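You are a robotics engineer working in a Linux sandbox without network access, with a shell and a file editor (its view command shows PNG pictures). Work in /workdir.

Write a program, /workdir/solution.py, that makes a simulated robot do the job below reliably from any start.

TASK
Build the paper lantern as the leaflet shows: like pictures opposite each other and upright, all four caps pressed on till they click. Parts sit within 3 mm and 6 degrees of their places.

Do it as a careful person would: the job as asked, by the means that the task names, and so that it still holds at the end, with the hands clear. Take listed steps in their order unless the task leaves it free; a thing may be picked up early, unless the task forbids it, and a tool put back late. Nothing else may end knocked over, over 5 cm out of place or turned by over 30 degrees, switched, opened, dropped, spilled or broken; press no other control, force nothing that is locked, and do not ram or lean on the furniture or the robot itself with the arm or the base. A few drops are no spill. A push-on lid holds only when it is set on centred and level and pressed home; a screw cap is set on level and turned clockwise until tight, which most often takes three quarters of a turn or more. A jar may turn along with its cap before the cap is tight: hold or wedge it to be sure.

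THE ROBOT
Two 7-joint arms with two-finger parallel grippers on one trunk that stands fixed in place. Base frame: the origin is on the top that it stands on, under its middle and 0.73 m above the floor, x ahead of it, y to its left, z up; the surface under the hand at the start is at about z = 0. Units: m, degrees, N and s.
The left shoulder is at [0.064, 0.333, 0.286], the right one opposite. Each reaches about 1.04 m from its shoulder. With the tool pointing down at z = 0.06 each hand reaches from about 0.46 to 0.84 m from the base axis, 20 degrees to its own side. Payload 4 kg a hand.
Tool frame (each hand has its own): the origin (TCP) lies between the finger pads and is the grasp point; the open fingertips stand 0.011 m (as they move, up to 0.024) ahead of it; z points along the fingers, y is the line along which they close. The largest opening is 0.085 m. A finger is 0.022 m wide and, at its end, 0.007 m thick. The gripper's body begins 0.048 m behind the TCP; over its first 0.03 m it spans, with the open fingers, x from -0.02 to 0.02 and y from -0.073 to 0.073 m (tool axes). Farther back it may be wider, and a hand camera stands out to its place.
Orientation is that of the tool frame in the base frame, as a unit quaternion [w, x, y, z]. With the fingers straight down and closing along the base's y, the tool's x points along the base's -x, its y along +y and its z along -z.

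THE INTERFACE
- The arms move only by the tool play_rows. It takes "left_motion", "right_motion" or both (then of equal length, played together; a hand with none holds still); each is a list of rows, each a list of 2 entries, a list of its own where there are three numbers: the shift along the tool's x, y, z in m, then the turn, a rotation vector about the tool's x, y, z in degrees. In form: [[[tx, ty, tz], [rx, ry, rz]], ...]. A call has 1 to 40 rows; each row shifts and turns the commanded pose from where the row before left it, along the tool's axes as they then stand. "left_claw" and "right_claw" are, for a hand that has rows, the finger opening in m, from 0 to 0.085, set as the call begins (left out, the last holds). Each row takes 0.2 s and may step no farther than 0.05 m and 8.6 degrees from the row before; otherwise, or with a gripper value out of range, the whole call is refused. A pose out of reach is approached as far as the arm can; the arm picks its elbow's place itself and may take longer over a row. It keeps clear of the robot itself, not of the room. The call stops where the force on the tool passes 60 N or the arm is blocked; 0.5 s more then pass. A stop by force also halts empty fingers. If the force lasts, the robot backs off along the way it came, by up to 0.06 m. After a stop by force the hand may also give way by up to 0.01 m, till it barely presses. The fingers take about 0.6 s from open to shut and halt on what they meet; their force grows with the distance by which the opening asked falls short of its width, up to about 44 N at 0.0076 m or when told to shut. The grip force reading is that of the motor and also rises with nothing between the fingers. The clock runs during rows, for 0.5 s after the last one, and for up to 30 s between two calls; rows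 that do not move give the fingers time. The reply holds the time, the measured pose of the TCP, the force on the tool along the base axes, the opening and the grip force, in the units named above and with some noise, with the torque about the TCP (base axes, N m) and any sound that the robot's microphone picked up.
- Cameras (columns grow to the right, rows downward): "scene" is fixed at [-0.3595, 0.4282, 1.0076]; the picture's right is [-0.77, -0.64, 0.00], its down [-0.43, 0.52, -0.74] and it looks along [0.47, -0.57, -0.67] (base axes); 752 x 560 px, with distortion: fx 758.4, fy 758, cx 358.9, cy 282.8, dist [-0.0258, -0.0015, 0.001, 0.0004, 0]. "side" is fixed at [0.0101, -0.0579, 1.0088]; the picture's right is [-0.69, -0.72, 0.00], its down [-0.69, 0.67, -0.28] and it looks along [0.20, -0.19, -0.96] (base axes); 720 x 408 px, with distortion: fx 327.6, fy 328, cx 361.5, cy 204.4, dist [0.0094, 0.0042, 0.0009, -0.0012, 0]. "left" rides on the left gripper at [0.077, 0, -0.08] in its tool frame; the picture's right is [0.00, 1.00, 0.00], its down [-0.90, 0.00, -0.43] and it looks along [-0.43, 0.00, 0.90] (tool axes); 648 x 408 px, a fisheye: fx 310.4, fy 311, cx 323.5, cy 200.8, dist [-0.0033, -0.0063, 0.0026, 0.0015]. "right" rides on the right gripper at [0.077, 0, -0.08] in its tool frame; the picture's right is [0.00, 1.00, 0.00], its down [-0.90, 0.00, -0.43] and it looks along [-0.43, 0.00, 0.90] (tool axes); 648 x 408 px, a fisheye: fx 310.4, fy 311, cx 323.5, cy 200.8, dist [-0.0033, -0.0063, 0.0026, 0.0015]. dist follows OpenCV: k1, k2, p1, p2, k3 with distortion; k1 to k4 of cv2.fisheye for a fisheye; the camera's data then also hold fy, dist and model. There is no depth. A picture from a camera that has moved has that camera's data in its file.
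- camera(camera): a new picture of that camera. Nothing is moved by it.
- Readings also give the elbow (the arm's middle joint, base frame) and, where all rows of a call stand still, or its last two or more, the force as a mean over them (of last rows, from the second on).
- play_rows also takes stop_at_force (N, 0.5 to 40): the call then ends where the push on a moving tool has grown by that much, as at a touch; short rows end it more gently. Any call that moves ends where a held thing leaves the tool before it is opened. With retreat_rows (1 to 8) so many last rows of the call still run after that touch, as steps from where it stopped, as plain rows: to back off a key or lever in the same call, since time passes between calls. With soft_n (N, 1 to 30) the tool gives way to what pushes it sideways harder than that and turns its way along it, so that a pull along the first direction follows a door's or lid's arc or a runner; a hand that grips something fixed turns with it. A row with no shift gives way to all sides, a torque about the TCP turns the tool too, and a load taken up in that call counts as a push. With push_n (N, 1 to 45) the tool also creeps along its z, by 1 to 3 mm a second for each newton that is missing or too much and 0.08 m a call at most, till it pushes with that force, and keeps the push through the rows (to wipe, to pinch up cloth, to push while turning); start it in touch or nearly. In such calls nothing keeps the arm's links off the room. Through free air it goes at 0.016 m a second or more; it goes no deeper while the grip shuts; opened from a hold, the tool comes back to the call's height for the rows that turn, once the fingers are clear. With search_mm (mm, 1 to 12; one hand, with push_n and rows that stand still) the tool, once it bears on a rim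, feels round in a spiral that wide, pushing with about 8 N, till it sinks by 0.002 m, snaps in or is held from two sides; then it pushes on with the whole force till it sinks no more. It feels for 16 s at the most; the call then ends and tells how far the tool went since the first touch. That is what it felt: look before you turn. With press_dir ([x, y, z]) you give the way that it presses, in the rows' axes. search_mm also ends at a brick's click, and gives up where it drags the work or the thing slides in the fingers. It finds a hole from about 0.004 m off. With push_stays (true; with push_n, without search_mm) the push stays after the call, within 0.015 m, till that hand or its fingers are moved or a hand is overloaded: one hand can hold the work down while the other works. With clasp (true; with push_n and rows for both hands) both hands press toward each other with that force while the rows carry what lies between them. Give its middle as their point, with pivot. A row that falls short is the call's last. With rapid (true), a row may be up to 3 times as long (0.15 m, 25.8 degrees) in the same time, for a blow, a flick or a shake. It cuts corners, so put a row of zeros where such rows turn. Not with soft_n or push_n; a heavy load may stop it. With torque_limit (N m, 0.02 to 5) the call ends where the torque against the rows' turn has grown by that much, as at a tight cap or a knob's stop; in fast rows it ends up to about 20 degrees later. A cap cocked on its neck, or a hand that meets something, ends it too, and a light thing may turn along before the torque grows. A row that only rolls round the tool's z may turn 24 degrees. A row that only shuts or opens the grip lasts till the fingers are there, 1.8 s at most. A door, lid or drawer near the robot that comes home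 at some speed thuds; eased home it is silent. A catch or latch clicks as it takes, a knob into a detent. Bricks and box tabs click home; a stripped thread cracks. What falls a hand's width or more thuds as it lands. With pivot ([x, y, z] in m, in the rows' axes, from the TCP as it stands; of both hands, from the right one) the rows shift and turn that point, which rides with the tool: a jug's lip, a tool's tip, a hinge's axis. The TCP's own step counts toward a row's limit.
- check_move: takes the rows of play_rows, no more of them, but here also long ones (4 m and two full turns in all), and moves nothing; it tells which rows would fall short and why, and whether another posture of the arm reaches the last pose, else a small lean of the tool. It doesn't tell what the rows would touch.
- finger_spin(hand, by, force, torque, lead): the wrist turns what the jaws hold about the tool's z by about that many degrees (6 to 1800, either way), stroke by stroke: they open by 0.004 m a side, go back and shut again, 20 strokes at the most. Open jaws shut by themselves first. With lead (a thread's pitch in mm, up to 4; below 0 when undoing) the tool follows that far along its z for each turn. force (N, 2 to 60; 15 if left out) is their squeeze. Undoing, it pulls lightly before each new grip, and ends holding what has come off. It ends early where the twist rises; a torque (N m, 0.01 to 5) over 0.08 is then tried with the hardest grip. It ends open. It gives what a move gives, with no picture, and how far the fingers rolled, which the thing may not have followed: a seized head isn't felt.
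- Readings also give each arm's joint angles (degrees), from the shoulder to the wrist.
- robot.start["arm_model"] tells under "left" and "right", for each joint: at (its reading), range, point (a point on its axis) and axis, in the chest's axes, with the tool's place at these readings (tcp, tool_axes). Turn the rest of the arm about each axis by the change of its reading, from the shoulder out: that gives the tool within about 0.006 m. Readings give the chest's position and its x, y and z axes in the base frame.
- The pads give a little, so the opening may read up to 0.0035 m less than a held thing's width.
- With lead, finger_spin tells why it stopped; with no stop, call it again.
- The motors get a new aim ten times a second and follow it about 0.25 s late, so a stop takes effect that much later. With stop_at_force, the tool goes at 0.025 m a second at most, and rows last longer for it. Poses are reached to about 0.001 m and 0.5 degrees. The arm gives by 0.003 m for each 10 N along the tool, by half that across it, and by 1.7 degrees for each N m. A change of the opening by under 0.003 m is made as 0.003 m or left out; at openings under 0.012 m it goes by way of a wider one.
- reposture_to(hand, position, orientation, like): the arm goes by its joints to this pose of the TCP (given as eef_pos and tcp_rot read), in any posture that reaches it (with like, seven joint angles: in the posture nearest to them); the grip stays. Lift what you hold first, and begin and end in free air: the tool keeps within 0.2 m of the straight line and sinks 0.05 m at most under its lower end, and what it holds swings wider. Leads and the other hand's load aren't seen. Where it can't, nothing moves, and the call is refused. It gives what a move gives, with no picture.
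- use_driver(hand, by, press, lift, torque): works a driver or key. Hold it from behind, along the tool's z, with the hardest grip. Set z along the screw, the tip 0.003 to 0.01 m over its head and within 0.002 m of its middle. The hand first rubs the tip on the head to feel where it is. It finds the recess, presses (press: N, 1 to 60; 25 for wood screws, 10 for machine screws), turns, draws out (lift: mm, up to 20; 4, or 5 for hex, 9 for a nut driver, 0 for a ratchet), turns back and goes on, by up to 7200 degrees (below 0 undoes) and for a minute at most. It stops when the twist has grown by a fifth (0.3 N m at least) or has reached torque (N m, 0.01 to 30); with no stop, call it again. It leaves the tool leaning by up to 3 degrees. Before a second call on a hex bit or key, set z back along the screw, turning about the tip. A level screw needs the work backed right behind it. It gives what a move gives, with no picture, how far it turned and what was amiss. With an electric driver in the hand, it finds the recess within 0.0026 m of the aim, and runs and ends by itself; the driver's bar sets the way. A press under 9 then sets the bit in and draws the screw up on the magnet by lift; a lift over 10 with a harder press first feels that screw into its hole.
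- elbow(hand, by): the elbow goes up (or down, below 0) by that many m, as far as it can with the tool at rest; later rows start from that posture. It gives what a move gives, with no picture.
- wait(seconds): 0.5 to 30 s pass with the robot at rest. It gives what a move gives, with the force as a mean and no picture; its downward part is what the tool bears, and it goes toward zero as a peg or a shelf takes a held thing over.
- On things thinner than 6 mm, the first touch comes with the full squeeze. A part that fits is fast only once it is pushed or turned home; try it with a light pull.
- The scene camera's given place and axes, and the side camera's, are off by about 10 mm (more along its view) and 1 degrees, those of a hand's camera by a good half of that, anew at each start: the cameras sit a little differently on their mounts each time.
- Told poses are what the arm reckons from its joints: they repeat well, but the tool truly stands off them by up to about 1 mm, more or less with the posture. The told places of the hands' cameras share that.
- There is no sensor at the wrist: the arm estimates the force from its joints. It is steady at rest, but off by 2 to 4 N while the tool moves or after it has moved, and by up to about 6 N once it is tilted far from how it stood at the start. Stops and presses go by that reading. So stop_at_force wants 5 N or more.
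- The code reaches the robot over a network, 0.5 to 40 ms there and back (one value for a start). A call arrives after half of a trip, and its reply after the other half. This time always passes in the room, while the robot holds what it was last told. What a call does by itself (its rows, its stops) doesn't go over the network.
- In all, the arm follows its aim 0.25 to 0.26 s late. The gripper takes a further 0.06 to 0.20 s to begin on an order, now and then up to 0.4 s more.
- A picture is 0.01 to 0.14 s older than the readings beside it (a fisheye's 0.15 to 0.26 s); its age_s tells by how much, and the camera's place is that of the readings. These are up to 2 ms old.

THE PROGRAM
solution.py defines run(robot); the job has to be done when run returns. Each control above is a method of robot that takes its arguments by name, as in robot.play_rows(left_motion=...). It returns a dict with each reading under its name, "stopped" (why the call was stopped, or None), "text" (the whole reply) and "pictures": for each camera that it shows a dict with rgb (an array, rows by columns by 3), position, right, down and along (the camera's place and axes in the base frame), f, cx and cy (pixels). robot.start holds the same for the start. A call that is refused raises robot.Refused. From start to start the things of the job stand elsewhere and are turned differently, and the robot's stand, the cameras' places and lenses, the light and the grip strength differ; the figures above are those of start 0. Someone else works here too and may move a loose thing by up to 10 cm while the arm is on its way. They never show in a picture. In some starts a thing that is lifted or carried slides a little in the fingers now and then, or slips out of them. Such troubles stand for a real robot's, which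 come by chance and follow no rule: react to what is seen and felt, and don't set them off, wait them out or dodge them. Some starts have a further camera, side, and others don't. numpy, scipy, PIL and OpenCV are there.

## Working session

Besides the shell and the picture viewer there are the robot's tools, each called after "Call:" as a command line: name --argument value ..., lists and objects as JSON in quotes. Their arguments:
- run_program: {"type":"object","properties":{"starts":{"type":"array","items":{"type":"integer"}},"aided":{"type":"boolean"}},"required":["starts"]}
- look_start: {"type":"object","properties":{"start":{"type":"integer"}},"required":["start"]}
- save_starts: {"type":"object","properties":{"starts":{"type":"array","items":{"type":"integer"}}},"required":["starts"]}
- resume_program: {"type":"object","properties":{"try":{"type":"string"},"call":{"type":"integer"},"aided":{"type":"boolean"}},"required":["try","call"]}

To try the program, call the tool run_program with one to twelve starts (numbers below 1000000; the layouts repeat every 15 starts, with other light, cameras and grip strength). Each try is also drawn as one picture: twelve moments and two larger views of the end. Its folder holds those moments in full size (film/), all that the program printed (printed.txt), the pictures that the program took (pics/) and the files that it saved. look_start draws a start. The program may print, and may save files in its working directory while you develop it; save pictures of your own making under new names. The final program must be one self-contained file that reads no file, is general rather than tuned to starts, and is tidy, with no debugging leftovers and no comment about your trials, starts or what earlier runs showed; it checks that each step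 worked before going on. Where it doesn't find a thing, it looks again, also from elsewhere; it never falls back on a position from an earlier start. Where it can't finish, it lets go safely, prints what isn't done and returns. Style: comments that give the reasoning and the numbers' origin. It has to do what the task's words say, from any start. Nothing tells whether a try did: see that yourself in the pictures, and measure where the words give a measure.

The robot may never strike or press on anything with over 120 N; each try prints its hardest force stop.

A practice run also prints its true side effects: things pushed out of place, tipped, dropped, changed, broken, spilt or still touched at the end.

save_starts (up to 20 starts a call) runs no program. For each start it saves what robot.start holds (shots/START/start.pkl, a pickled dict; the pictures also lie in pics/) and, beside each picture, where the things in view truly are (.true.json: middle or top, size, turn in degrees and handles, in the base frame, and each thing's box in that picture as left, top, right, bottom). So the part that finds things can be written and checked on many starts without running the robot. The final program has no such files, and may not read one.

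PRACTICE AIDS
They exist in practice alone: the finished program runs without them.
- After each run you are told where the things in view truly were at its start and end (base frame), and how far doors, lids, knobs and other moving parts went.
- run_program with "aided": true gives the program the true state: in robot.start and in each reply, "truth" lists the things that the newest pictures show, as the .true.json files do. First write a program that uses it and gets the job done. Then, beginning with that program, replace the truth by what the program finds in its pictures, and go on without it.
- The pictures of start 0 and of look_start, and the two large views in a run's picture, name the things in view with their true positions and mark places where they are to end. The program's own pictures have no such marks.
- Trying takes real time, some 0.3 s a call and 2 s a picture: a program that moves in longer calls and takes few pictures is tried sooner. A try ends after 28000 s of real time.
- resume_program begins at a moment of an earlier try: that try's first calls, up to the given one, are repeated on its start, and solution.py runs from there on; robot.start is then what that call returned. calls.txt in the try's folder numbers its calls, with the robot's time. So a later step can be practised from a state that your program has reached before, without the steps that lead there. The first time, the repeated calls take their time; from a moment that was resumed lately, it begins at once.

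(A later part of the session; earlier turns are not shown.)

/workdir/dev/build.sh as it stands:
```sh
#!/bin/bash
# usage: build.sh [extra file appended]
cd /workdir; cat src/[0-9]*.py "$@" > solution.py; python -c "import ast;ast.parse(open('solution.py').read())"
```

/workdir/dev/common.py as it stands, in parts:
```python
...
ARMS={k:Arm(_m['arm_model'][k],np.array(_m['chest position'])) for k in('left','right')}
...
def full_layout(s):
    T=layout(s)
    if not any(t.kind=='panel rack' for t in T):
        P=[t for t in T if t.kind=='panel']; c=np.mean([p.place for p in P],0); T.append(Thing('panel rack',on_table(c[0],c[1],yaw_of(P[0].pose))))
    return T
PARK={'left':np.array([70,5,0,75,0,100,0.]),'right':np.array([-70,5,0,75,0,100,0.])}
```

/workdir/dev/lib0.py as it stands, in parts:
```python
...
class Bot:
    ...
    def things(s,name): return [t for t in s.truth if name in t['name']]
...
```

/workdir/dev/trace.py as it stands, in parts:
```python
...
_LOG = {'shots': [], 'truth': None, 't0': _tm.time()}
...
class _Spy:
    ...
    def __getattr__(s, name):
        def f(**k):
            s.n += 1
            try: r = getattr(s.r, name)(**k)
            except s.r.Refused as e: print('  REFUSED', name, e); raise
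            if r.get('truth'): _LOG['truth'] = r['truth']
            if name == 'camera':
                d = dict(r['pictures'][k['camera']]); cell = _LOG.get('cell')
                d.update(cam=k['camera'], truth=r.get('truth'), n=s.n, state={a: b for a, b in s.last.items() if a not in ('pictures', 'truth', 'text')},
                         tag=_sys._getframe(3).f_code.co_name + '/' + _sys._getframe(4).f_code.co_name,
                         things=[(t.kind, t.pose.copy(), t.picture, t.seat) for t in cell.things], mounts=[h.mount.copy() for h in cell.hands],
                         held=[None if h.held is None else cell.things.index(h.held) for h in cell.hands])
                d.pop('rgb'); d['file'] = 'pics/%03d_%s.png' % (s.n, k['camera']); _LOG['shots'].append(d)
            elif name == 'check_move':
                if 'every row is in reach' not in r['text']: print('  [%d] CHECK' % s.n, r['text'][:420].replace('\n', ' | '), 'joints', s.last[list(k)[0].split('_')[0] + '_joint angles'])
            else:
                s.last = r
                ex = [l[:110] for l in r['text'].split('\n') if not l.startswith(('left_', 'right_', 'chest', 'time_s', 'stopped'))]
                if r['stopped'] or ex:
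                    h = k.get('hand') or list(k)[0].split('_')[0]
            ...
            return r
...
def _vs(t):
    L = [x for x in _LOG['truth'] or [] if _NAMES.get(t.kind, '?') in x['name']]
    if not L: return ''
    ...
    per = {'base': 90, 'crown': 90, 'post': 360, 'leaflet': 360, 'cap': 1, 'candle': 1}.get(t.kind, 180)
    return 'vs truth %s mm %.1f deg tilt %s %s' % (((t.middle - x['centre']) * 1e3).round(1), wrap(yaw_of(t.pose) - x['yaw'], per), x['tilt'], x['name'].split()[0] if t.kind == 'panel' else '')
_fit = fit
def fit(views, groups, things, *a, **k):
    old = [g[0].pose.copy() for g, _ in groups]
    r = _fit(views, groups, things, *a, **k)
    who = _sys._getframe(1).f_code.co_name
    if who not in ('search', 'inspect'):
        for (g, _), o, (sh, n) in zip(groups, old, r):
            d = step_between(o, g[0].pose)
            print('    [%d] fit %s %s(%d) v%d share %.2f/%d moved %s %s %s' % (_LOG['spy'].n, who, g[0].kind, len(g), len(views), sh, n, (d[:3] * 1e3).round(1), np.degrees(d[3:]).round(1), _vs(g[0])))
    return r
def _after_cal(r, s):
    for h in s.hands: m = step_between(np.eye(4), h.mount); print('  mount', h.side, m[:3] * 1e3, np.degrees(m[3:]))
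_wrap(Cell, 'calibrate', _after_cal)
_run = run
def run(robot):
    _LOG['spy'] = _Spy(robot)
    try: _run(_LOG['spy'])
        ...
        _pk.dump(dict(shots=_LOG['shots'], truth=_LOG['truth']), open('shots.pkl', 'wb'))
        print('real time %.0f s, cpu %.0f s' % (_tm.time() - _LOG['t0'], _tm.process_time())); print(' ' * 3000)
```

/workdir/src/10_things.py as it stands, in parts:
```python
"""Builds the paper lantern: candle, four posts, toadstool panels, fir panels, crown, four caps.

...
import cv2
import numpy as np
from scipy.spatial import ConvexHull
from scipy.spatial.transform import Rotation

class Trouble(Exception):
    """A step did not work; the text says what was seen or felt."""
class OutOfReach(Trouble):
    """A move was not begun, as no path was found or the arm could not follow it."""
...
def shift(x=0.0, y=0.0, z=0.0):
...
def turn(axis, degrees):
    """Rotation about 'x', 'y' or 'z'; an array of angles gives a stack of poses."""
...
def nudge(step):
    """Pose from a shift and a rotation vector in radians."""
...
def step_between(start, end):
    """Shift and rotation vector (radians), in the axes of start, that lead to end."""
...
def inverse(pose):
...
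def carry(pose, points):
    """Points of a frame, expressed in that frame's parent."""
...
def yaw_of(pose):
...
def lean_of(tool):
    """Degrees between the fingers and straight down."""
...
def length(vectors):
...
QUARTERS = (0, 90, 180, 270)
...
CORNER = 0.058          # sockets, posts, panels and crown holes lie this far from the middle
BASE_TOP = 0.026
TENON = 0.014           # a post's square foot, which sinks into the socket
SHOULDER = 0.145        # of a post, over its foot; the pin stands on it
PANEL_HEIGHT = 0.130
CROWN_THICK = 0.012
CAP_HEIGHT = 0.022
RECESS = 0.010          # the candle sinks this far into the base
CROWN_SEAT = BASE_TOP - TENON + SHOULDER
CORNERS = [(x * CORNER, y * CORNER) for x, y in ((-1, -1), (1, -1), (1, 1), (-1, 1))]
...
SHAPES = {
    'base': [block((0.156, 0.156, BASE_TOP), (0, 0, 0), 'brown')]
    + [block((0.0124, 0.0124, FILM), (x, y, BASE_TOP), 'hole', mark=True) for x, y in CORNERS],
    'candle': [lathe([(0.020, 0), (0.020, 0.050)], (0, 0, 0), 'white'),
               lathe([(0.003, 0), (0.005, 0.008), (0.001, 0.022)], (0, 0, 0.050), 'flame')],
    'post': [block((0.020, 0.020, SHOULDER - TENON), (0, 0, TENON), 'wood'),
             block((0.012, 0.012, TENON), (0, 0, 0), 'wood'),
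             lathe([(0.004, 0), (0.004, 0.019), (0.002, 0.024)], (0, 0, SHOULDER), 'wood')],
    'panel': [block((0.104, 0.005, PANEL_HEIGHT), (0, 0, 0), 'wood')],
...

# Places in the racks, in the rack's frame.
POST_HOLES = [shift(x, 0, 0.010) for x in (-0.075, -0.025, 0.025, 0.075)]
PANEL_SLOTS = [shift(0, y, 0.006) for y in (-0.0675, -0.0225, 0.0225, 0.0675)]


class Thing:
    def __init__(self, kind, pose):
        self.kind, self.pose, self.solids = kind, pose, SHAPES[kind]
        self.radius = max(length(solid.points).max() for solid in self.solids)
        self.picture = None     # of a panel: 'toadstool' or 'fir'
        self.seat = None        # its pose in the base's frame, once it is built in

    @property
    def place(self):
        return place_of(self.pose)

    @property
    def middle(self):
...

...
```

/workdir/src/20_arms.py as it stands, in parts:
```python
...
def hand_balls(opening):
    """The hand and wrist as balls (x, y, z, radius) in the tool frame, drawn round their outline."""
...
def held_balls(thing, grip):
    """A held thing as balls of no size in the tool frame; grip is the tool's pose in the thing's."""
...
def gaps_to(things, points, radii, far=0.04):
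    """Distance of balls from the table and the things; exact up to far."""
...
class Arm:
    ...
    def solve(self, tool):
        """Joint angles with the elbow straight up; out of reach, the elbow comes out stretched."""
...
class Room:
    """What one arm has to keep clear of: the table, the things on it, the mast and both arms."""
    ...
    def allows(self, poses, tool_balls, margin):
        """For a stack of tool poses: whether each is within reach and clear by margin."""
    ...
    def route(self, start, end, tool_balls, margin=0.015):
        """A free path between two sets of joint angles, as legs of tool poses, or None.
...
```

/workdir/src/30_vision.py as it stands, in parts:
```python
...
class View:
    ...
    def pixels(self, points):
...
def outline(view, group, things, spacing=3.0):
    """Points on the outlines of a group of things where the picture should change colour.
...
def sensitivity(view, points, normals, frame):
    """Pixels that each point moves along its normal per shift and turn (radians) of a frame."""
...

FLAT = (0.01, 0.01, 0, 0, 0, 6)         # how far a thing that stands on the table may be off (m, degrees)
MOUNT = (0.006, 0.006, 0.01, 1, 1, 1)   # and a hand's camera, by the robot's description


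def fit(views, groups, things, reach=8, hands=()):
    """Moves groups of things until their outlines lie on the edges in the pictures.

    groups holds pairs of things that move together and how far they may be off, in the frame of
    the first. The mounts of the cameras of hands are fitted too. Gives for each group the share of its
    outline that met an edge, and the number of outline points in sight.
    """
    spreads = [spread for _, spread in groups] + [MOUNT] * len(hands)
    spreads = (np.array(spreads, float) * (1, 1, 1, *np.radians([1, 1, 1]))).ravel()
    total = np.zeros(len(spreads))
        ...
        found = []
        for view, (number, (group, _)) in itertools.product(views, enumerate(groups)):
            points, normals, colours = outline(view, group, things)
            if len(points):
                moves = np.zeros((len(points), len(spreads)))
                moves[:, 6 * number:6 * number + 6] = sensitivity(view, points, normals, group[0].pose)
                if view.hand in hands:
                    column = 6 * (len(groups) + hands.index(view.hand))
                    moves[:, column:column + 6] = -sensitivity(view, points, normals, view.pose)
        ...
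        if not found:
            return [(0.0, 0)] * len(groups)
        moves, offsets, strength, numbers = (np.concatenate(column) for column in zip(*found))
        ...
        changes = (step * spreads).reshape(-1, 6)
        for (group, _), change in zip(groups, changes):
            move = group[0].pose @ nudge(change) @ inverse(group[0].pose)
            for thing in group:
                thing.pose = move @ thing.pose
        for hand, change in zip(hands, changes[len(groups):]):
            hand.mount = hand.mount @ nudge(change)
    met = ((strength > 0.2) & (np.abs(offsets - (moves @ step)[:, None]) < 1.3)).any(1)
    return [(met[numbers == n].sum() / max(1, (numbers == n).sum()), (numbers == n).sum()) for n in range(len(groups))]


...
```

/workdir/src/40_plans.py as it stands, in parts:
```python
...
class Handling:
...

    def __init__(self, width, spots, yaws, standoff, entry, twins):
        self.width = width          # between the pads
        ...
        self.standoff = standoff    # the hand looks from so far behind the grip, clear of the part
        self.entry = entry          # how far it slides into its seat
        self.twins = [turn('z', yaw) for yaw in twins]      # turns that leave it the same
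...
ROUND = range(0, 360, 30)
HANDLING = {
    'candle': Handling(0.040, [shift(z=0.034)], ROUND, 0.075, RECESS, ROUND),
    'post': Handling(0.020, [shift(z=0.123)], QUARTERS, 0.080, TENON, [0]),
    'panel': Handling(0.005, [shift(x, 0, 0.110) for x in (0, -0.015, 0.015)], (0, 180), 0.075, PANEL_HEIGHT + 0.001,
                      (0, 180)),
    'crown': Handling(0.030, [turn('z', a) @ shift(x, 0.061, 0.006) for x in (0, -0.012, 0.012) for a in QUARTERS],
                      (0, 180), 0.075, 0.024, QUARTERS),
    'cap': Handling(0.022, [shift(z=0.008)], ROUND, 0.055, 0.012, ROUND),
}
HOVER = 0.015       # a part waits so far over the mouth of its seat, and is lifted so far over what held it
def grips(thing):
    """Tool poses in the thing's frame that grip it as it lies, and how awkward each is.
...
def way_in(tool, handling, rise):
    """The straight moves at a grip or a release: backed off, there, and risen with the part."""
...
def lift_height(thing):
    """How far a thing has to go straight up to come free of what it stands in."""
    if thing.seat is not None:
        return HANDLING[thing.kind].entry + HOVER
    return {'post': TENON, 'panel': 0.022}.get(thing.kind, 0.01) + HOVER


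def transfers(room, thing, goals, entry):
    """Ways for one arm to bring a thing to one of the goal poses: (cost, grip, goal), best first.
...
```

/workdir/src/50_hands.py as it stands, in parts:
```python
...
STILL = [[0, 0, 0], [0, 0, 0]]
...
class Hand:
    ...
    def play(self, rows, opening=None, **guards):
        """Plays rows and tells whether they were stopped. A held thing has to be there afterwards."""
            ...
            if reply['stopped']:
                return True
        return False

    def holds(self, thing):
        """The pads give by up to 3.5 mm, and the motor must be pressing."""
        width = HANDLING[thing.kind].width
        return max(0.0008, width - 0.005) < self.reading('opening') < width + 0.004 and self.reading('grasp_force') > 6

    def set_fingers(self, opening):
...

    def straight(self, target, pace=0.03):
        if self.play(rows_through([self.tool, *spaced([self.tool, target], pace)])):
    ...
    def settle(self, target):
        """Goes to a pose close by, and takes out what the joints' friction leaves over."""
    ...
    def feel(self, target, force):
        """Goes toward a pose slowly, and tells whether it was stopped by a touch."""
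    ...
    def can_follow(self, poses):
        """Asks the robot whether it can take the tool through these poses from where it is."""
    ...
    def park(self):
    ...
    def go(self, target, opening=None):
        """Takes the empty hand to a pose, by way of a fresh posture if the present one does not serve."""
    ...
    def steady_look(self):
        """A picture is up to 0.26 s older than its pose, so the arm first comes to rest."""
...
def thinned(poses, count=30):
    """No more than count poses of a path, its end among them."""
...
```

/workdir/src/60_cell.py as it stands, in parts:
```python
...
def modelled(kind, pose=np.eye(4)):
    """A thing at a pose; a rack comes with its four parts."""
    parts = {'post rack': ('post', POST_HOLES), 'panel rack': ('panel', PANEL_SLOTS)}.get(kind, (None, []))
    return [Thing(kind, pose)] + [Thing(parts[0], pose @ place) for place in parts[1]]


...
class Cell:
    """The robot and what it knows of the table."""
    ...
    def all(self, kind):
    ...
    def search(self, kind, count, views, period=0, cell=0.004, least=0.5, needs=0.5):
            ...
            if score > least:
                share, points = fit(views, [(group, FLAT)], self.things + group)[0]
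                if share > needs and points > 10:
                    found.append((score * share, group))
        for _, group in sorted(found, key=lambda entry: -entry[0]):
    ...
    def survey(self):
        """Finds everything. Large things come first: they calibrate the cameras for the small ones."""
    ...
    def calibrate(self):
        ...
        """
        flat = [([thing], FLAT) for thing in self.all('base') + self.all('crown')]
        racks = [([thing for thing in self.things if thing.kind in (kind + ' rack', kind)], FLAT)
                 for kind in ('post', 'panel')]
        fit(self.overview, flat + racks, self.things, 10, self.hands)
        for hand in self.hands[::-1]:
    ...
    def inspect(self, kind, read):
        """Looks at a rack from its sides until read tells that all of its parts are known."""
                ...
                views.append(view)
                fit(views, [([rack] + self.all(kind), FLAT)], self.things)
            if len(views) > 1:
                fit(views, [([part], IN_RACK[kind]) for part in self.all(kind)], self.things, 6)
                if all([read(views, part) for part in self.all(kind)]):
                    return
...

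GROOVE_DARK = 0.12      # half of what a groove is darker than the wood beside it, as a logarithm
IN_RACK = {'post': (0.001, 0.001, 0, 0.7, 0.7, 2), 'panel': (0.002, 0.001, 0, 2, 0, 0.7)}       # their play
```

```bash
cd /workdir && python - <<'E'
import re
def sub(path, old, new, count=1):
    s=open(path).read()
    assert s.count(old)>=1, (path, old)
    open(path,'w').write(s.replace(old,new) if count==0 else s.replace(old,new,count))

sub('src/10_things.py','''import numpy as np
from scipy.spatial import''','''import numpy as np
from scipy.optimize import linear_sum_assignment
from scipy.spatial import''')
sub('src/10_things.py','''# Places in the racks, in the rack's frame.
POST_HOLES = [shift(x, 0, 0.010) for x in (-0.075, -0.025, 0.025, 0.075)]
PANEL_SLOTS = [shift(0, y, 0.006) for y in (-0.0675, -0.0225, 0.0225, 0.0675)]


class Thing:
    def __init__(self, kind, pose):
        self.kind, self.pose, self.solids = kind, pose, SHAPES[kind]
        self.radius = max(length(solid.points).max() for solid in self.solids)
        self.picture = None     # of a panel: 'toadstool' or 'fir'
        self.seat = None        # its pose in the base's frame, once it is built in
''','''# What each rack holds, where, and how deep.
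RACKS = {
    'post rack': ('post', [shift(x, 0, 0.010) for x in (-0.075, -0.025, 0.025, 0.075)], TENON),
    'panel rack': ('panel', [shift(0, y, 0.006) for y in (-0.0675, -0.0225, 0.0225, 0.0675)], 0.022),
}


class Seat:
    """A place for a part: in the lantern, in a rack or, with no host, on the table."""

    def __init__(self, host, local, entry):
        self.host, self.local = host, local
        self.entry = entry      # how far the part slides down into it

    @property
    def pose(self):
        return self.local if self.host is None else self.host.pose @ self.local


class Thing:
    def __init__(self, kind, pose, seat=None):
        self.kind, self.pose, self.seat, self.solids = kind, pose, seat, SHAPES[kind]
        self.radius = max(length(solid.points).max() for solid in self.solids)
        self.picture = None     # of a panel: 'toadstool' or 'fir'

    @property
    def host(self):
        return self.seat and self.seat.host
''')

sub('src/30_vision.py','''FLAT = (0.01, 0.01, 0, 0, 0, 6)         # how far a thing that stands on the table may be off (m, degrees)
MOUNT = (0.006, 0.006, 0.01, 1, 1, 1)   # and a hand's camera, by the robot's description


def fit(views, groups, things, reach=8, hands=()):
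    """Moves groups of things until their outlines lie on the edges in the pictures.

    groups holds pairs of things that move together and how far they may be off, in the frame of
    the first. The mounts of the cameras of hands are fitted too. Gives for each group the share of its
    outline that met an edge, and the number of outline points in sight.
    """
    spreads = [spread for _, spread in groups] + [MOUNT] * len(hands)
''','''# How far things may be off, along and about the axes of a frame.
FLAT = (0.01, 0.01, 0, 0, 0, 6)         # on the table
MOUNT = (0.006, 0.006, 0.01, 1, 1, 1)   # a hand's camera, by the robot's description


class Guess:
    """Things that move together and may be off by spread; the frame's axes are the table's unless given.

    A fit leaves here how many points of their outline are in sight, and the share that met an edge.
    """

    def __init__(self, things, spread=FLAT, frame=None):
        self.things, self.spread = things, spread
        self.local = inverse(things[0].pose) @ (shift(*things[0].middle) if frame is None else frame)
        self.points, self.share = 0, 0.0

    @property
    def frame(self):
        return self.things[0].pose @ self.local


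def fit(views, guesses, things, reach=8, hands=()):
    """Moves the guessed things until their outlines lie on the edges in the pictures.

    Edges are sought within reach pixels. The mounts of the cameras of hands are fitted too.
    """
    spreads = [guess.spread for guess in guesses] + [MOUNT] * len(hands)
''')
sub('src/30_vision.py','''        for view, (number, (group, _)) in itertools.product(views, enumerate(groups)):
            points, normals, colours = outline(view, group, things)''','''        for view, (number, guess) in itertools.product(views, enumerate(guesses)):
            points, normals, colours = outline(view, guess.things, things)''')
sub('src/30_vision.py','sensitivity(view, points, normals, group[0].pose)','sensitivity(view, points, normals, guess.frame)')
sub('src/30_vision.py','6 * (len(groups) + hands','6 * (len(guesses) + hands')
sub('src/30_vision.py','''            return [(0.0, 0)] * len(groups)''','''            return guesses[0]''')
sub('src/30_vision.py','''        for (group, _), change in zip(groups, changes):
            move = group[0].pose @ nudge(change) @ inverse(group[0].pose)
            for thing in group:''','''        for guess, change in zip(guesses, changes):
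            move = guess.frame @ nudge(change) @ inverse(guess.frame)
            for thing in guess.things:''')
sub('src/30_vision.py','changes[len(groups):]','changes[len(guesses):]')
sub('src/30_vision.py','''    return [(met[numbers == n].sum() / max(1, (numbers == n).sum()), (numbers == n).sum()) for n in range(len(groups))]
''','''    for number, guess in enumerate(guesses):
        guess.points = (numbers == number).sum()
        guess.share = met[numbers == number].sum() / max(1, guess.points)
    return guesses[0]
''')
sub('src/30_vision.py','''are fitted too.
    """
    spreads''','''are fitted too.
    Gives the first guess back.
    """
    spreads''')

sub('src/60_cell.py','''    parts = {'post rack': ('post', POST_HOLES), 'panel rack': ('panel', PANEL_SLOTS)}.get(kind, (None, []))
    return [Thing(kind, pose)] + [Thing(parts[0], pose @ place) for place in parts[1]]
''','''    thing = Thing(kind, pose)
    part, places, depth = RACKS.get(kind, (None, [], 0))
    return [thing] + [Thing(part, pose @ place, Seat(thing, place, depth)) for place in places]
''')
sub('src/60_cell.py','''    @property
    def lantern(self):
        """The base and what is built into it."""
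        return [self.base] + [thing for thing in self.things if thing.seat is not None]
''','''    def family(self, host):
        """A thing and the parts that stand in it."""
        return [host] + [thing for thing in self.things if thing.host is host]
''')
sub('src/60_cell.py','''                share, points = fit(views, [(group, FLAT)], self.things + group)[0]
                if share > needs and points > 10:
                    found.append((score * share, group))''','''                guess = fit(views, [Guess(group)], self.things + group)
                if guess.share > needs and guess.points > 10:
                    found.append((score * guess.share, group))''')
sub('src/60_cell.py','''        flat = [([thing], FLAT) for thing in self.all('base') + self.all('crown')]
        racks = [([thing for thing in self.things if thing.kind in (kind + ' rack', kind)], FLAT)
                 for kind in ('post', 'panel')]
''','''        flat = [Guess([thing]) for thing in self.all('base') + self.all('crown')]
        racks = [Guess(self.family(self.all(kind)[0])) for kind in RACKS]
''')
sub('src/60_cell.py','''                fit(views, [([rack] + self.all(kind), FLAT)], self.things)
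            if len(views) > 1:
                fit(views, [([part], IN_RACK[kind]) for part in self.all(kind)], self.things, 6)
''','''                fit(views, [Guess(self.family(rack))], self.things)
            if len(views) > 1:
                fit(views, [Guess([rack])] + [Guess([part], PLAY[kind], part.pose) for part in self.all(kind)],
                    self.things)
''')
sub('src/60_cell.py','GROOVE_DARK = 0.12      # half of what','GROOVE_DARK = 0.4       # about half of what')
sub('src/60_cell.py',"IN_RACK = {'post': (0.001, 0.001, 0, 0.7, 0.7, 2), 'panel': (0.002, 0.001, 0, 2, 0, 0.7)}       # their play","PLAY = {'post': (0.001, 0.001, 0, 0.7, 0.7, 2), 'panel': (0.002, 0.001, 0, 2, 0, 0.7)}      # in their racks")

sub('src/40_plans.py','''    def __init__(self, width, spots, yaws, standoff, entry, twins):''','''    def __init__(self, width, spots, yaws, standoff, push, twins):''')
sub('src/40_plans.py','''        self.entry = entry          # how far it slides into its seat''','''        self.push = push            # the force that tells that it goes no farther into its seat''')
sub('src/40_plans.py','0.075, RECESS, ROUND','0.075, 8, ROUND')
sub('src/40_plans.py','0.080, TENON, [0]','0.080, 12, [0]')
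sub('src/40_plans.py','''0.075, PANEL_HEIGHT + 0.001,
                      (0, 180)),''','''0.075, 12, (0, 180)),''')
sub('src/40_plans.py','0.075, 0.024, QUARTERS','0.075, 12, QUARTERS')
sub('src/40_plans.py','0.055, 0.012, ROUND','0.055, 22, ROUND')
sub('src/40_plans.py','''    if thing.seat is not None:
        return HANDLING[thing.kind].entry + HOVER
    return {'post': TENON, 'panel': 0.022}.get(thing.kind, 0.01) + HOVER
''','''    return HOVER + (0.01 if thing.seat is None else thing.seat.entry)
''')
s=open('src/40_plans.py').read()
s=s[:s.index('def transfers')]+'''class Move:
    """One way to bring a thing to a seat: grip is the tool's pose in the thing's frame, twin the
    turn by which the thing ends up in its seat."""

    def __init__(self, hand, thing, grip, seat, twin, cost):
        self.hand, self.thing, self.grip, self.seat, self.twin, self.cost = hand, thing, grip, seat, twin, cost

    @property
    def goal(self):
        return self.seat.pose @ self.twin

    def path(self, room):
        """The free path of the tool from over the thing to over its seat, or None."""
        ends = [shift(z=lift_height(self.thing)) @ self.thing.pose, shift(z=self.seat.entry + HOVER) @ self.goal]
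        balls = np.vstack([hand_balls(HANDLING[self.thing.kind].width), held_balls(self.thing, self.grip)])
        return room.route(*room.arm.solve(np.array(ends) @ self.grip), balls)


def usable_grips(room, thing):
    """The grips that one arm can take, their costs and their joint angles. room must not hold the thing."""
    handling = HANDLING[thing.kind]
    balls = hand_balls(handling.opening)
    held, costs = grips(thing)
    picks = way_in(thing.pose @ held, handling, lift_height(thing))
    itself = gaps_to([thing], carry(picks[:, :3], balls[:, :3]), balls[:, 3]).min((1, 2)) > 0.001
    good = itself & room.allows(picks, balls, 0.001).all(1)
    return held[good], costs[good], room.arm.solve(picks[good])


def moves_to(hand, room, thing, usable, seat):
    """The moves by which one hand may bring a thing to a seat, best first.

    Both ends are tested here, the path between them is not.
    """
    handling, arm = HANDLING[thing.kind], room.arm
    held, costs, picks = usable
    tools = (seat.pose @ np.array(handling.twins))[:, None] @ held
    ends = way_in(tools, handling, seat.entry + HOVER)
    q = arm.solve(ends)
    slack = np.minimum(arm.slack(q).min(-1), arm.slack(picks).min(-1))
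    travel = np.abs(q[..., -1, :] - picks[:, -1]) @ (0.03, 0, 0, 0, 0.05, 0, 0.04)
    costs = costs + lean_of(tools) + travel + 1.5 * np.maximum(0, 12 - slack)
    order = [np.unravel_index(i, costs.shape) for i in np.argsort(costs, axis=None) if slack.flat[i] > 0]
    balls = hand_balls(handling.width + 0.014)
    for first in range(0, len(order), 20):
        batch = order[first:first + 20]
        for at, clear in zip(batch, room.allows(np.array([ends[at] for at in batch]), balls, 0.001).all(1)):
            if clear:
                yield Move(hand, thing, held[at[1]], seat, handling.twins[at[0]], costs[at])


def best_move(hands, things, seats, barred=lambda move: False, patience=12):
    """The move to make next, when any of the things may go to any of the seats; or None.

    All things are paired with seats at once, so that the last ones are still within one arm's
    reach. The hardest pair goes first, while there is most room round the seats.
    """
    offers = {}
    for row, thing in enumerate(things):
        rooms = [hand.room([thing], planning=True) for hand in hands]
        usable = [usable_grips(room, thing) for room in rooms]
        for column, seat in enumerate(seats):
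            moves = [moves_to(hand, room, thing, held, seat) for hand, room, held in zip(hands, rooms, usable)]
            offers[row, column] = itertools.filterfalse(barred, heapq.merge(*moves, key=lambda move: move.cost))
    best = {pair: next(moves, None) for pair, moves in offers.items()}
    for _ in range(patience):
        costs = np.full((len(things), len(seats)), 1000.0)
        for pair, move in best.items():
            costs[pair] = move.cost if move else costs[pair]
        pairs = [pair for pair in zip(*linear_sum_assignment(costs ** 2)) if best[pair]]
        if not pairs:
            break
        pair = max(pairs, key=lambda pair: costs[pair])
        move = best[pair]
        if move.path(move.hand.room([move.thing], planning=True)) is not None:
            return move
        best[pair] = next(offers[pair], None)
    return None


'''
open('src/40_plans.py','w').write(s)
E
cat > src/70_job.py <<'E'
# --------------------------------------------------------------------------------------- building

# The leaflet's steps: the kind of part, its picture, its seats in the base's frame and their depth.
# A post's grooves face its own +x and +y, and so its two neighbours.
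STEPS = [
    ('candle', None, [shift(z=BASE_TOP - RECESS)], RECESS),
    ('post', None, [turn('z', a) @ shift(-CORNER, -CORNER, BASE_TOP - TENON) for a in QUARTERS], TENON),
    ('panel', 'toadstool', [turn('z', a) @ shift(0, -CORNER, BASE_TOP) for a in (0, 180)], CROWN_SEAT - BASE_TOP),
    ('panel', 'fir', [turn('z', a) @ shift(0, -CORNER, BASE_TOP) for a in (90, 270)], CROWN_SEAT - BASE_TOP),
    ('crown', None, [shift(z=CROWN_SEAT)], PIN),
    ('cap', None, [shift(x, y, CROWN_SEAT + CROWN_THICK) for x, y in CORNERS], PIN - CROWN_THICK),
]
IN_HAND = (0.002, 0.0003, 0.004, 0.7, 2, 0.5)       # a part can slide and turn between the pads, little else
STEADY = (0.002, 0.002, 0, 0, 0, 1)                 # the lantern, since it was last seen


class Builder:
    def __init__(self, cell):
        self.cell = cell
        self.steps = [(kind, picture, [Seat(cell.base, local, entry) for local in places])
                      for kind, picture, places, entry in STEPS]

    def next_step(self):
        """The loose parts and the free seats of the first step that is not done."""
        taken = [thing.seat for thing in self.cell.things]
        for kind, picture, seats in self.steps:
            free = [seat for seat in seats if seat not in taken]
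            if free:
                return [thing for thing in self.cell.all(kind)
                        if thing.picture == picture and thing.host is not self.cell.base], free
        return None

    def build(self):
        while self.next_step():
            parts, seats = self.next_step()
            move = best_move(self.cell.hands, parts, seats)
            if move is None:
                raise Trouble('no move')
            self.fetch(move)
            self.bring(move)
            self.put_in(move)
            self.let_go(move)

    def fetch(self, move):
        cell, hand, thing, handling = self.cell, move.hand, move.thing, HANDLING[move.thing.kind]
        hand.go(thing.pose @ move.grip @ shift(z=-handling.standoff), handling.opening)
        view = hand.steady_look()
        guess = fit([view], [Guess(cell.family(thing.host or thing))], cell.things)
        if thing.host:
            guess = fit([view], [Guess([thing], PLAY[thing.kind], thing.pose)], cell.things, 5)
        if guess.share < 0.4:
            raise Trouble(f'the {thing.kind} is not where it was')
        pick = thing.pose @ move.grip
        path = move.path(hand.room([thing]))
        if path is None or not hand.can_follow([pick, *thinned(np.vstack(path)), move.goal @ move.grip]):
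            raise OutOfReach(f'the {hand.side} arm cannot bring the {thing.kind} to its place')
        hand.settle(pick @ shift(z=-handling.standoff + 0.015))
        if hand.feel(pick, 8):
            raise Trouble(f'the fingers met something on their way to the {thing.kind}')
        hand.settle(pick)
        rise = lift_height(thing)
        hand.grasp(thing)
        hand.straight(shift(z=rise) @ hand.tool, 0.015)
        self.look_at_held(hand)

    def look_at_held(self, hand, others=()):
        thing, view = hand.held, hand.steady_look()
        pads = hand.tool @ shift(z=0.011)
        upright = pads @ turn('y', np.degrees(np.arctan2(pads[2, 0], pads[2, 2])))
        guess = fit([view], [Guess([thing], IN_HAND, upright), *others], self.cell.things)
        hand.grip = inverse(thing.pose) @ hand.tool
        return guess

    def bring(self, move):
        move.hand.travel(shift(z=move.seat.entry + HOVER) @ move.goal @ move.hand.grip)

    def put_in(self, move):
        cell, hand, thing, seat = self.cell, move.hand, move.thing, move.seat
        for attempt in range(4):
            self.look_at_held(hand, [Guess(cell.family(seat.host), STEADY)])
            hand.settle(shift(z=seat.entry + 0.008) @ move.goal @ hand.grip)
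            cell.heard.clear()
            hand.feel(shift(z=-HANDLING[thing.kind].push * 0.0003) @ move.goal @ hand.grip, HANDLING[thing.kind].push)
            if thing.place[2] - move.goal[2, 3] < 0.004:
                return
            hand.straight(shift(z=seat.entry + HOVER) @ move.goal @ hand.grip, 0.015)
        raise Trouble(f'the {thing.kind} does not go in')

    def let_go(self, move):
        cell, hand, thing, handling = self.cell, move.hand, move.thing, HANDLING[move.thing.kind]
        hand.held, thing.pose, thing.seat = None, move.goal, move.seat
        hand.set_fingers(handling.width + 0.014)
        hand.straight(hand.tool @ shift(z=-handling.standoff), 0.02)
        view = hand.steady_look()
        fit([view], [Guess(cell.family(move.seat.host), STEADY)], cell.things)
        fit([view], [Guess([thing], (0,) * 6)], cell.things)


def run(robot):
    cell = Cell(robot)
    cell.survey()
    cell.inspect('post', cell.read_grooves)
    cell.inspect('panel', cell.read_picture)
    Builder(cell).build()
    for hand in cell.hands:
        hand.park()
E
python - <<'E'
def sub(path, old, new):
    s=open(path).read(); assert old in s,(path,old); open(path,'w').write(s.replace(old,new,1))
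sub('/workdir/src/10_things.py',"PANEL_HEIGHT = 0.130\n","PIN = 0.024\nPANEL_HEIGHT = 0.130\n")
sub('/workdir/src/10_things.py',"(0.002, 0.024)]","(0.002, PIN)]")
sub('/workdir/src/50_hands.py','''    def straight(self''','''    def grasp(self, thing):
        """Shuts the fingers on a thing, which then sits midway between them."""
        self.play([STILL] * 4, 0)
        if not self.holds(thing):
            raise Trouble(f'the fingers did not get hold of the {thing.kind}')
        self.held, self.grip, thing.seat = thing, inverse(thing.pose) @ self.tool, None

    def straight(self''')
s=open('/workdir/dev/trace.py').read()
s=s.replace("if not l.startswith(('left_', 'right_', 'chest', 'time_s', 'stopped'))]","if not l.startswith(('left_', 'right_', 'chest', 'time_s', 'stopped', 'head pan')) and 'joints allow a turn' not in l]")
a=s.index('_fit = fit'); b=s.index('def _after_cal')
s=s[:a]+'''_fit = fit
def fit(views, guesses, things, *a, **k):
    old = [g.frame.copy() for g in guesses]
    r = _fit(views, guesses, things, *a, **k)
    who = _sys._getframe(1).f_code.co_name
    if who not in ('search', 'inspect', 'calibrate') and not who.startswith('<'):
        for g, o in zip(guesses, old):
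            d = step_between(o, g.frame)
            print('    [%d] %s %s(%d) %.2f/%d by %s %s %s' % (_LOG['spy'].n, who, g.things[0].kind, len(g.things), g.share, g.points, (d[:3] * 1e3).round(1), np.degrees(d[3:]).round(1), _vs(g.things[0])))
    return r
_best = best_move
def best_move(*a, **k):
    t = _tm.process_time(); m = _best(*a, **k)
    if m: print('MOVE [%d] t=%.0f %s %s %s cost %.0f lean %.0f/%.0f cpu %.1f' % (_LOG['spy'].n, _LOG['spy'].last['time_s'], m.hand.side, m.thing.kind, m.thing.place, m.cost, lean_of(m.thing.pose @ m.grip), lean_of(m.goal @ m.grip), _tm.process_time() - t))
    return m
'''+s[b:]
s=s.replace("(t.kind, t.pose.copy(), t.picture, t.seat)","(t.kind, t.pose.copy(), t.picture, cell.things.index(t.host) if t.host in cell.things else None)")
s=s.replace("'vs truth %s mm %.1f deg tilt %s %s'","'err %s %.1f t%s %s'")
s=s.replace("tag=_sys._getframe(3).f_code.co_name + '/' + _sys._getframe(4).f_code.co_name","tag='/'.join(_sys._getframe(i).f_code.co_name for i in (3, 4))")
s=s.replace("        print('real time","        for x in _LOG['spy'].r.camera(camera='scene').get('truth') or []:\n            if x['centre'][2] > 0.03 or x['tilt'] > 3: print('END', x['name'], x['centre'], x['yaw'], x['tilt'])\n        print('real time")
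open('/workdir/dev/trace.py','w').write(s)
s=open('/workdir/dev/common.py').read()
s=s.replace("    return T\ndef layout","""    return T
def seat_up(T):
    for t in T:
        R=[r for r in T if r.kind==t.kind+' rack']
        if R: t.seat=Seat(R[0],inverse(R[0].pose)@t.pose,RACKS[R[0].kind][2])
    return T
def layout""")
s=s.replace("yaw_of(P[0].pose))))\n    return T","yaw_of(P[0].pose))))\n    return seat_up(T)")
s+='''
class PlanHand:
    def __init__(s,side,T): s.side=side; s.arm=ARMS[side]; s.T=T
    def room(s,without=(),planning=True):
        o='left' if s.side=='right' else 'right'; P={'left':np.array([75,5,0,75,0,100,0.]),'right':np.array([-75,5,0,75,0,100,0.])}
        return Room(s.arm,[t for t in s.T if t not in without],ARMS[o],P[o])
'''
open('/workdir/dev/common.py','w').write(s)
E
cat > dev/feas.py <<'E'
import sys; sys.path.insert(0,'/workdir/dev')
from common import *
for s in map(int,sys.argv[1:]):
    T=full_layout(s); base=[t for t in T if t.kind=='base'][0]; out=f'{s:2d}'; t0=time.time(); H=[PlanHand(k,T) for k in('left','right')]
    for kind,pic,places,entry in STEPS:
        out+=f' | {pic or kind}'; S=[Seat(base,p,entry) for p in places]
        while S:
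            loose=[t for t in T if t.kind==kind and t.picture==pic and t.host is not base]
            m=best_move(H,loose,S)
            if m:
                out+=' %s%d/%d'%(m.hand.side[0].upper(),lean_of(m.thing.pose@m.grip),lean_of(m.goal@m.grip)); th,seat,goal=m.thing,m.seat,m.goal
            else:
                th=loose[0]; seat=S[0]; goal=seat.pose; out+=' NONE'
            S.remove(seat); th.seat=seat; th.pose=goal
    print(out,'%.0fs'%(time.time()-t0),flush=True)
E
dev/build.sh && export OPENBLAS_NUM_THREADS=1 && (python dev/feas.py 0 1 2 3 4 5 6 7 > /tmp/f1 & python dev/feas.py 8 9 10 11 12 13 14 > /tmp/f2; wait; cat /tmp/f1 /tmp/f2)
```

```text
 0 | candle L0/0 | post R0/0 R0/0 R0/0 R0/0 | toadstool L0/0 L0/0 | fir L0/0 L0/0 | crown R14/14 | cap NONE NONE R29/29 R29/29 45s
 1 | candle L0/0 | post R0/0 R0/0 R0/0 R0/0 | toadstool R0/0 L0/0 | fir L0/0 R0/0 | crown R14/14 | cap R14/14 L0/0 L0/0 R0/0 9s
 2 | candle R0/0 | post L0/0 L0/0 L0/0 L0/0 | toadstool R0/0 L0/0 | fir L0/0 R0/0 | crown L0/0 | cap L14/14 L0/0 L0/0 L0/0 10s
 3 | candle R0/0 | post L0/0 L0/0 L0/0 L0/0 | toadstool R0/0 R0/0 | fir R0/0 R0/0 | crown L0/0 | cap R0/0 L0/0 L0/0 L0/0 10s
 4 | candle L14/14 | post R45/45 R14/14 R14/14 R0/0 | toadstool L0/0 L0/0 | fir L14/14 L0/0 | crown R14/14 | cap R45/45 R29/29 L14/14 L0/0 11s
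 5 | candle R0/0 | post L0/0 L0/0 L0/0 L0/0 | toadstool L0/0 R0/0 | fir L0/0 L0/0 | crown L0/0 | cap L14/14 R0/0 L0/0 R0/0 10s
 6 | candle L0/0 | post L0/0 R0/0 L0/0 L0/0 | toadstool R0/0 R0/0 | fir R0/0 R0/0 | crown R0/0 | cap R0/0 R0/0 L0/0 R0/0 9s
 7 | candle R29/29 | post L0/0 L0/0 R0/0 L0/0 | toadstool L0/0 R0/0 | fir R0/0 R0/0 | crown L0/0 | cap L14/14 R0/0 L0/0 R0/0 11s
 8 | candle L0/0 | post R29/29 R14/14 R0/0 R0/0 | toadstool L0/0 L0/0 | fir L14/14 L0/0 | crown R0/0 | cap R29/29 L29/29 R0/0 L0/0 16s
 9 | candle R0/0 | post R0/0 L0/0 R0/0 L0/0 | toadstool L0/0 R0/0 | fir R0/0 L0/0 | crown R0/0 | cap R14/14 L0/0 R0/0 R0/0 8s
10 | candle L0/0 | post R0/0 R0/0 R0/0 R0/0 | toadstool L0/0 R0/0 | fir R0/0 L0/0 | crown R14/14 | cap R45/45 R29/29 L0/0 L0/0 28s
11 | candle R0/0 | post L0/0 R0/0 R0/0 L0/0 | toadstool R0/0 R0/0 | fir R0/0 R0/0 | crown R0/0 | cap R14/14 R0/0 R0/0 L0/0 10s
12 | candle R14/14 | post R0/0 R0/0 R0/0 R0/0 | toadstool L0/0 R0/0 | fir R0/0 R0/0 | crown R0/0 | cap L14/14 L14/14 R0/0 L0/0 21s
13 | candle R0/0 | post L0/0 L0/0 L0/0 L0/0 | toadstool R0/0 R0/0 | fir R0/0 R0/0 | crown L0/0 | cap R0/0 L0/0 R0/0 R0/0 9s
14 | candle R0/0 | post R0/0 L0/0 L0/0 L0/0 | toadstool R0/0 L0/0 | fir R0/0 R0/0 | crown L0/0 | cap L14/14 L14/14 R0/0 R0/0 11s
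```

```bash
cd /workdir && dev/build.sh dev/trace.py && echo ok
```

```text
ok
```

Call:
run_program --starts '[3,11]' --aided true

```text
start 3: the program ran to its end; ended at 728 s after 582 calls; force stops 0; side effects: none; picture: runs/015_start3/film.png
truly, at the start (base frame, m): lantern base middle [0.468, 0.016, 0.013], turned 157.0 degrees; battery candle middle [0.621, -0.165, 0.036], turned -122.0 degrees; grooved post middle [0.37, 0.16, 0.095], turned 90.0 degrees; grooved post middle [0.37, 0.21, 0.095], turned -180.0 degrees; grooved post middle [0.37, 0.26, 0.095], turned 90.0 degrees; grooved post middle [0.37, 0.31, 0.095], turned 0.0 degrees; toadstool panel middle [0.506, -0.322, 0.071], turned 57.0 degrees; fir panel middle [0.468, -0.297, 0.071], turned 57.0 degrees; toadstool panel middle [0.393, -0.249, 0.071], turned 57.0 degrees; fir panel middle [0.431, -0.273, 0.071], turned 57.0 degrees; crown frame middle [0.51, 0.35, 0.006], turned 96.0 degrees; post cap middle [0.639, 0.172, 0.011], turned 50.0 degrees; post cap middle [0.618, -0.009, 0.011], turned 107.0 degrees; post cap middle [0.409, -0.129, 0.011], turned -164.0 degrees; post cap middle [0.636, 0.055, 0.011], turned 165.0 degrees; panel rack middle [0.451, -0.286, 0.014], turned 57.0 degrees
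truly, at the end (base frame, m): lantern base middle [0.468, 0.016, 0.013], turned 157.0 degrees; battery candle middle [0.467, 0.017, 0.052], turned -87.0 degrees; grooved post middle [0.544, 0.046, 0.097], turned 155.0 degrees; grooved post middle [0.437, 0.092, 0.097], turned -114.0 degrees; grooved post middle [0.498, -0.06, 0.097], turned 66.0 degrees; grooved post middle [0.391, -0.015, 0.097], turned -23.0 degrees; toadstool panel middle [0.52, -0.007, 0.091], turned 67.0 degrees; fir panel middle [0.445, -0.037, 0.091], turned 157.0 degrees; toadstool panel middle [0.414, 0.039, 0.091], turned 66.0 degrees; fir panel middle [0.49, 0.069, 0.091], turned 157.0 degrees; crown frame middle [0.467, 0.016, 0.163], turned 66.0 degrees; post cap middle [0.437, 0.092, 0.182], turned 27.0 degrees; post cap middle [0.498, -0.06, 0.182], turned 118.0 degrees; post cap middle [0.391, -0.015, 0.18], turned -157.0 degrees; post cap middle [0.544, 0.046, 0.182], turned 172.0 degrees

start 11: the program ran to its end; ended at 712 s after 554 calls; force stops 0; side effects: none; picture: runs/015_start11/film.png
truly, at the start (base frame, m): lantern base middle [0.393, -0.286, 0.013], turned -143.0 degrees; battery candle middle [0.594, -0.252, 0.036], turned 111.0 degrees; grooved post middle [0.272, -0.157, 0.095], turned 137.0 degrees; grooved post middle [0.235, -0.123, 0.095], turned -133.0 degrees; grooved post middle [0.199, -0.089, 0.095], turned 137.0 degrees; grooved post middle [0.163, -0.055, 0.095], turned 47.0 degrees; toadstool panel middle [0.566, -0.392, 0.071], turned 138.0 degrees; fir panel middle [0.536, -0.425, 0.071], turned 138.0 degrees; toadstool panel middle [0.476, -0.491, 0.071], turned 138.0 degrees; fir panel middle [0.506, -0.458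, 0.071], turned 138.0 degrees; crown frame middle [0.284, 0.045, 0.006], turned -154.0 degrees; post cap middle [0.323, -0.404, 0.011], turned 21.0 degrees; post cap middle [0.643, -0.182, 0.011], turned -65.0 degrees; post cap middle [0.428, -0.059, 0.011], turned -98.0 degrees; post cap middle [0.535, -0.127, 0.011], turned 129.0 degrees; paper lantern leaflet middle [0.266, -0.551, 0.133], turned 140.0 degrees
truly, at the end (base frame, m): lantern base middle [0.393, -0.286, 0.013], turned -143.0 degrees; battery candle middle [0.393, -0.285, 0.052], turned 120.0 degrees; grooved post middle [0.474, -0.297, 0.097], turned 127.0 degrees; grooved post middle [0.405, -0.205, 0.097], turned -142.0 degrees; grooved post middle [0.382, -0.367, 0.097], turned 35.0 degrees; grooved post middle [0.312, -0.274, 0.097], turned -53.0 degrees; toadstool panel middle [0.428, -0.332, 0.091], turned -143.0 degrees; fir panel middle [0.439, -0.252, 0.091], turned 127.0 degrees; toadstool panel middle [0.359, -0.239, 0.091], turned -144.0 degrees; fir panel middle [0.347, -0.32, 0.091], turned 127.0 degrees; crown frame middle [0.394, -0.285, 0.163], turned 127.0 degrees; post cap middle [0.382, -0.367, 0.18], turned 25.0 degrees; post cap middle [0.405, -0.205, 0.18], turned -52.0 degrees; post cap middle [0.312, -0.274, 0.182], turned -120.0 degrees; post cap middle [0.474, -0.297, 0.18], turned 106.0 degrees; paper lantern leaflet middle [0.266, -0.551, 0.133], turned 140.0 degrees
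```

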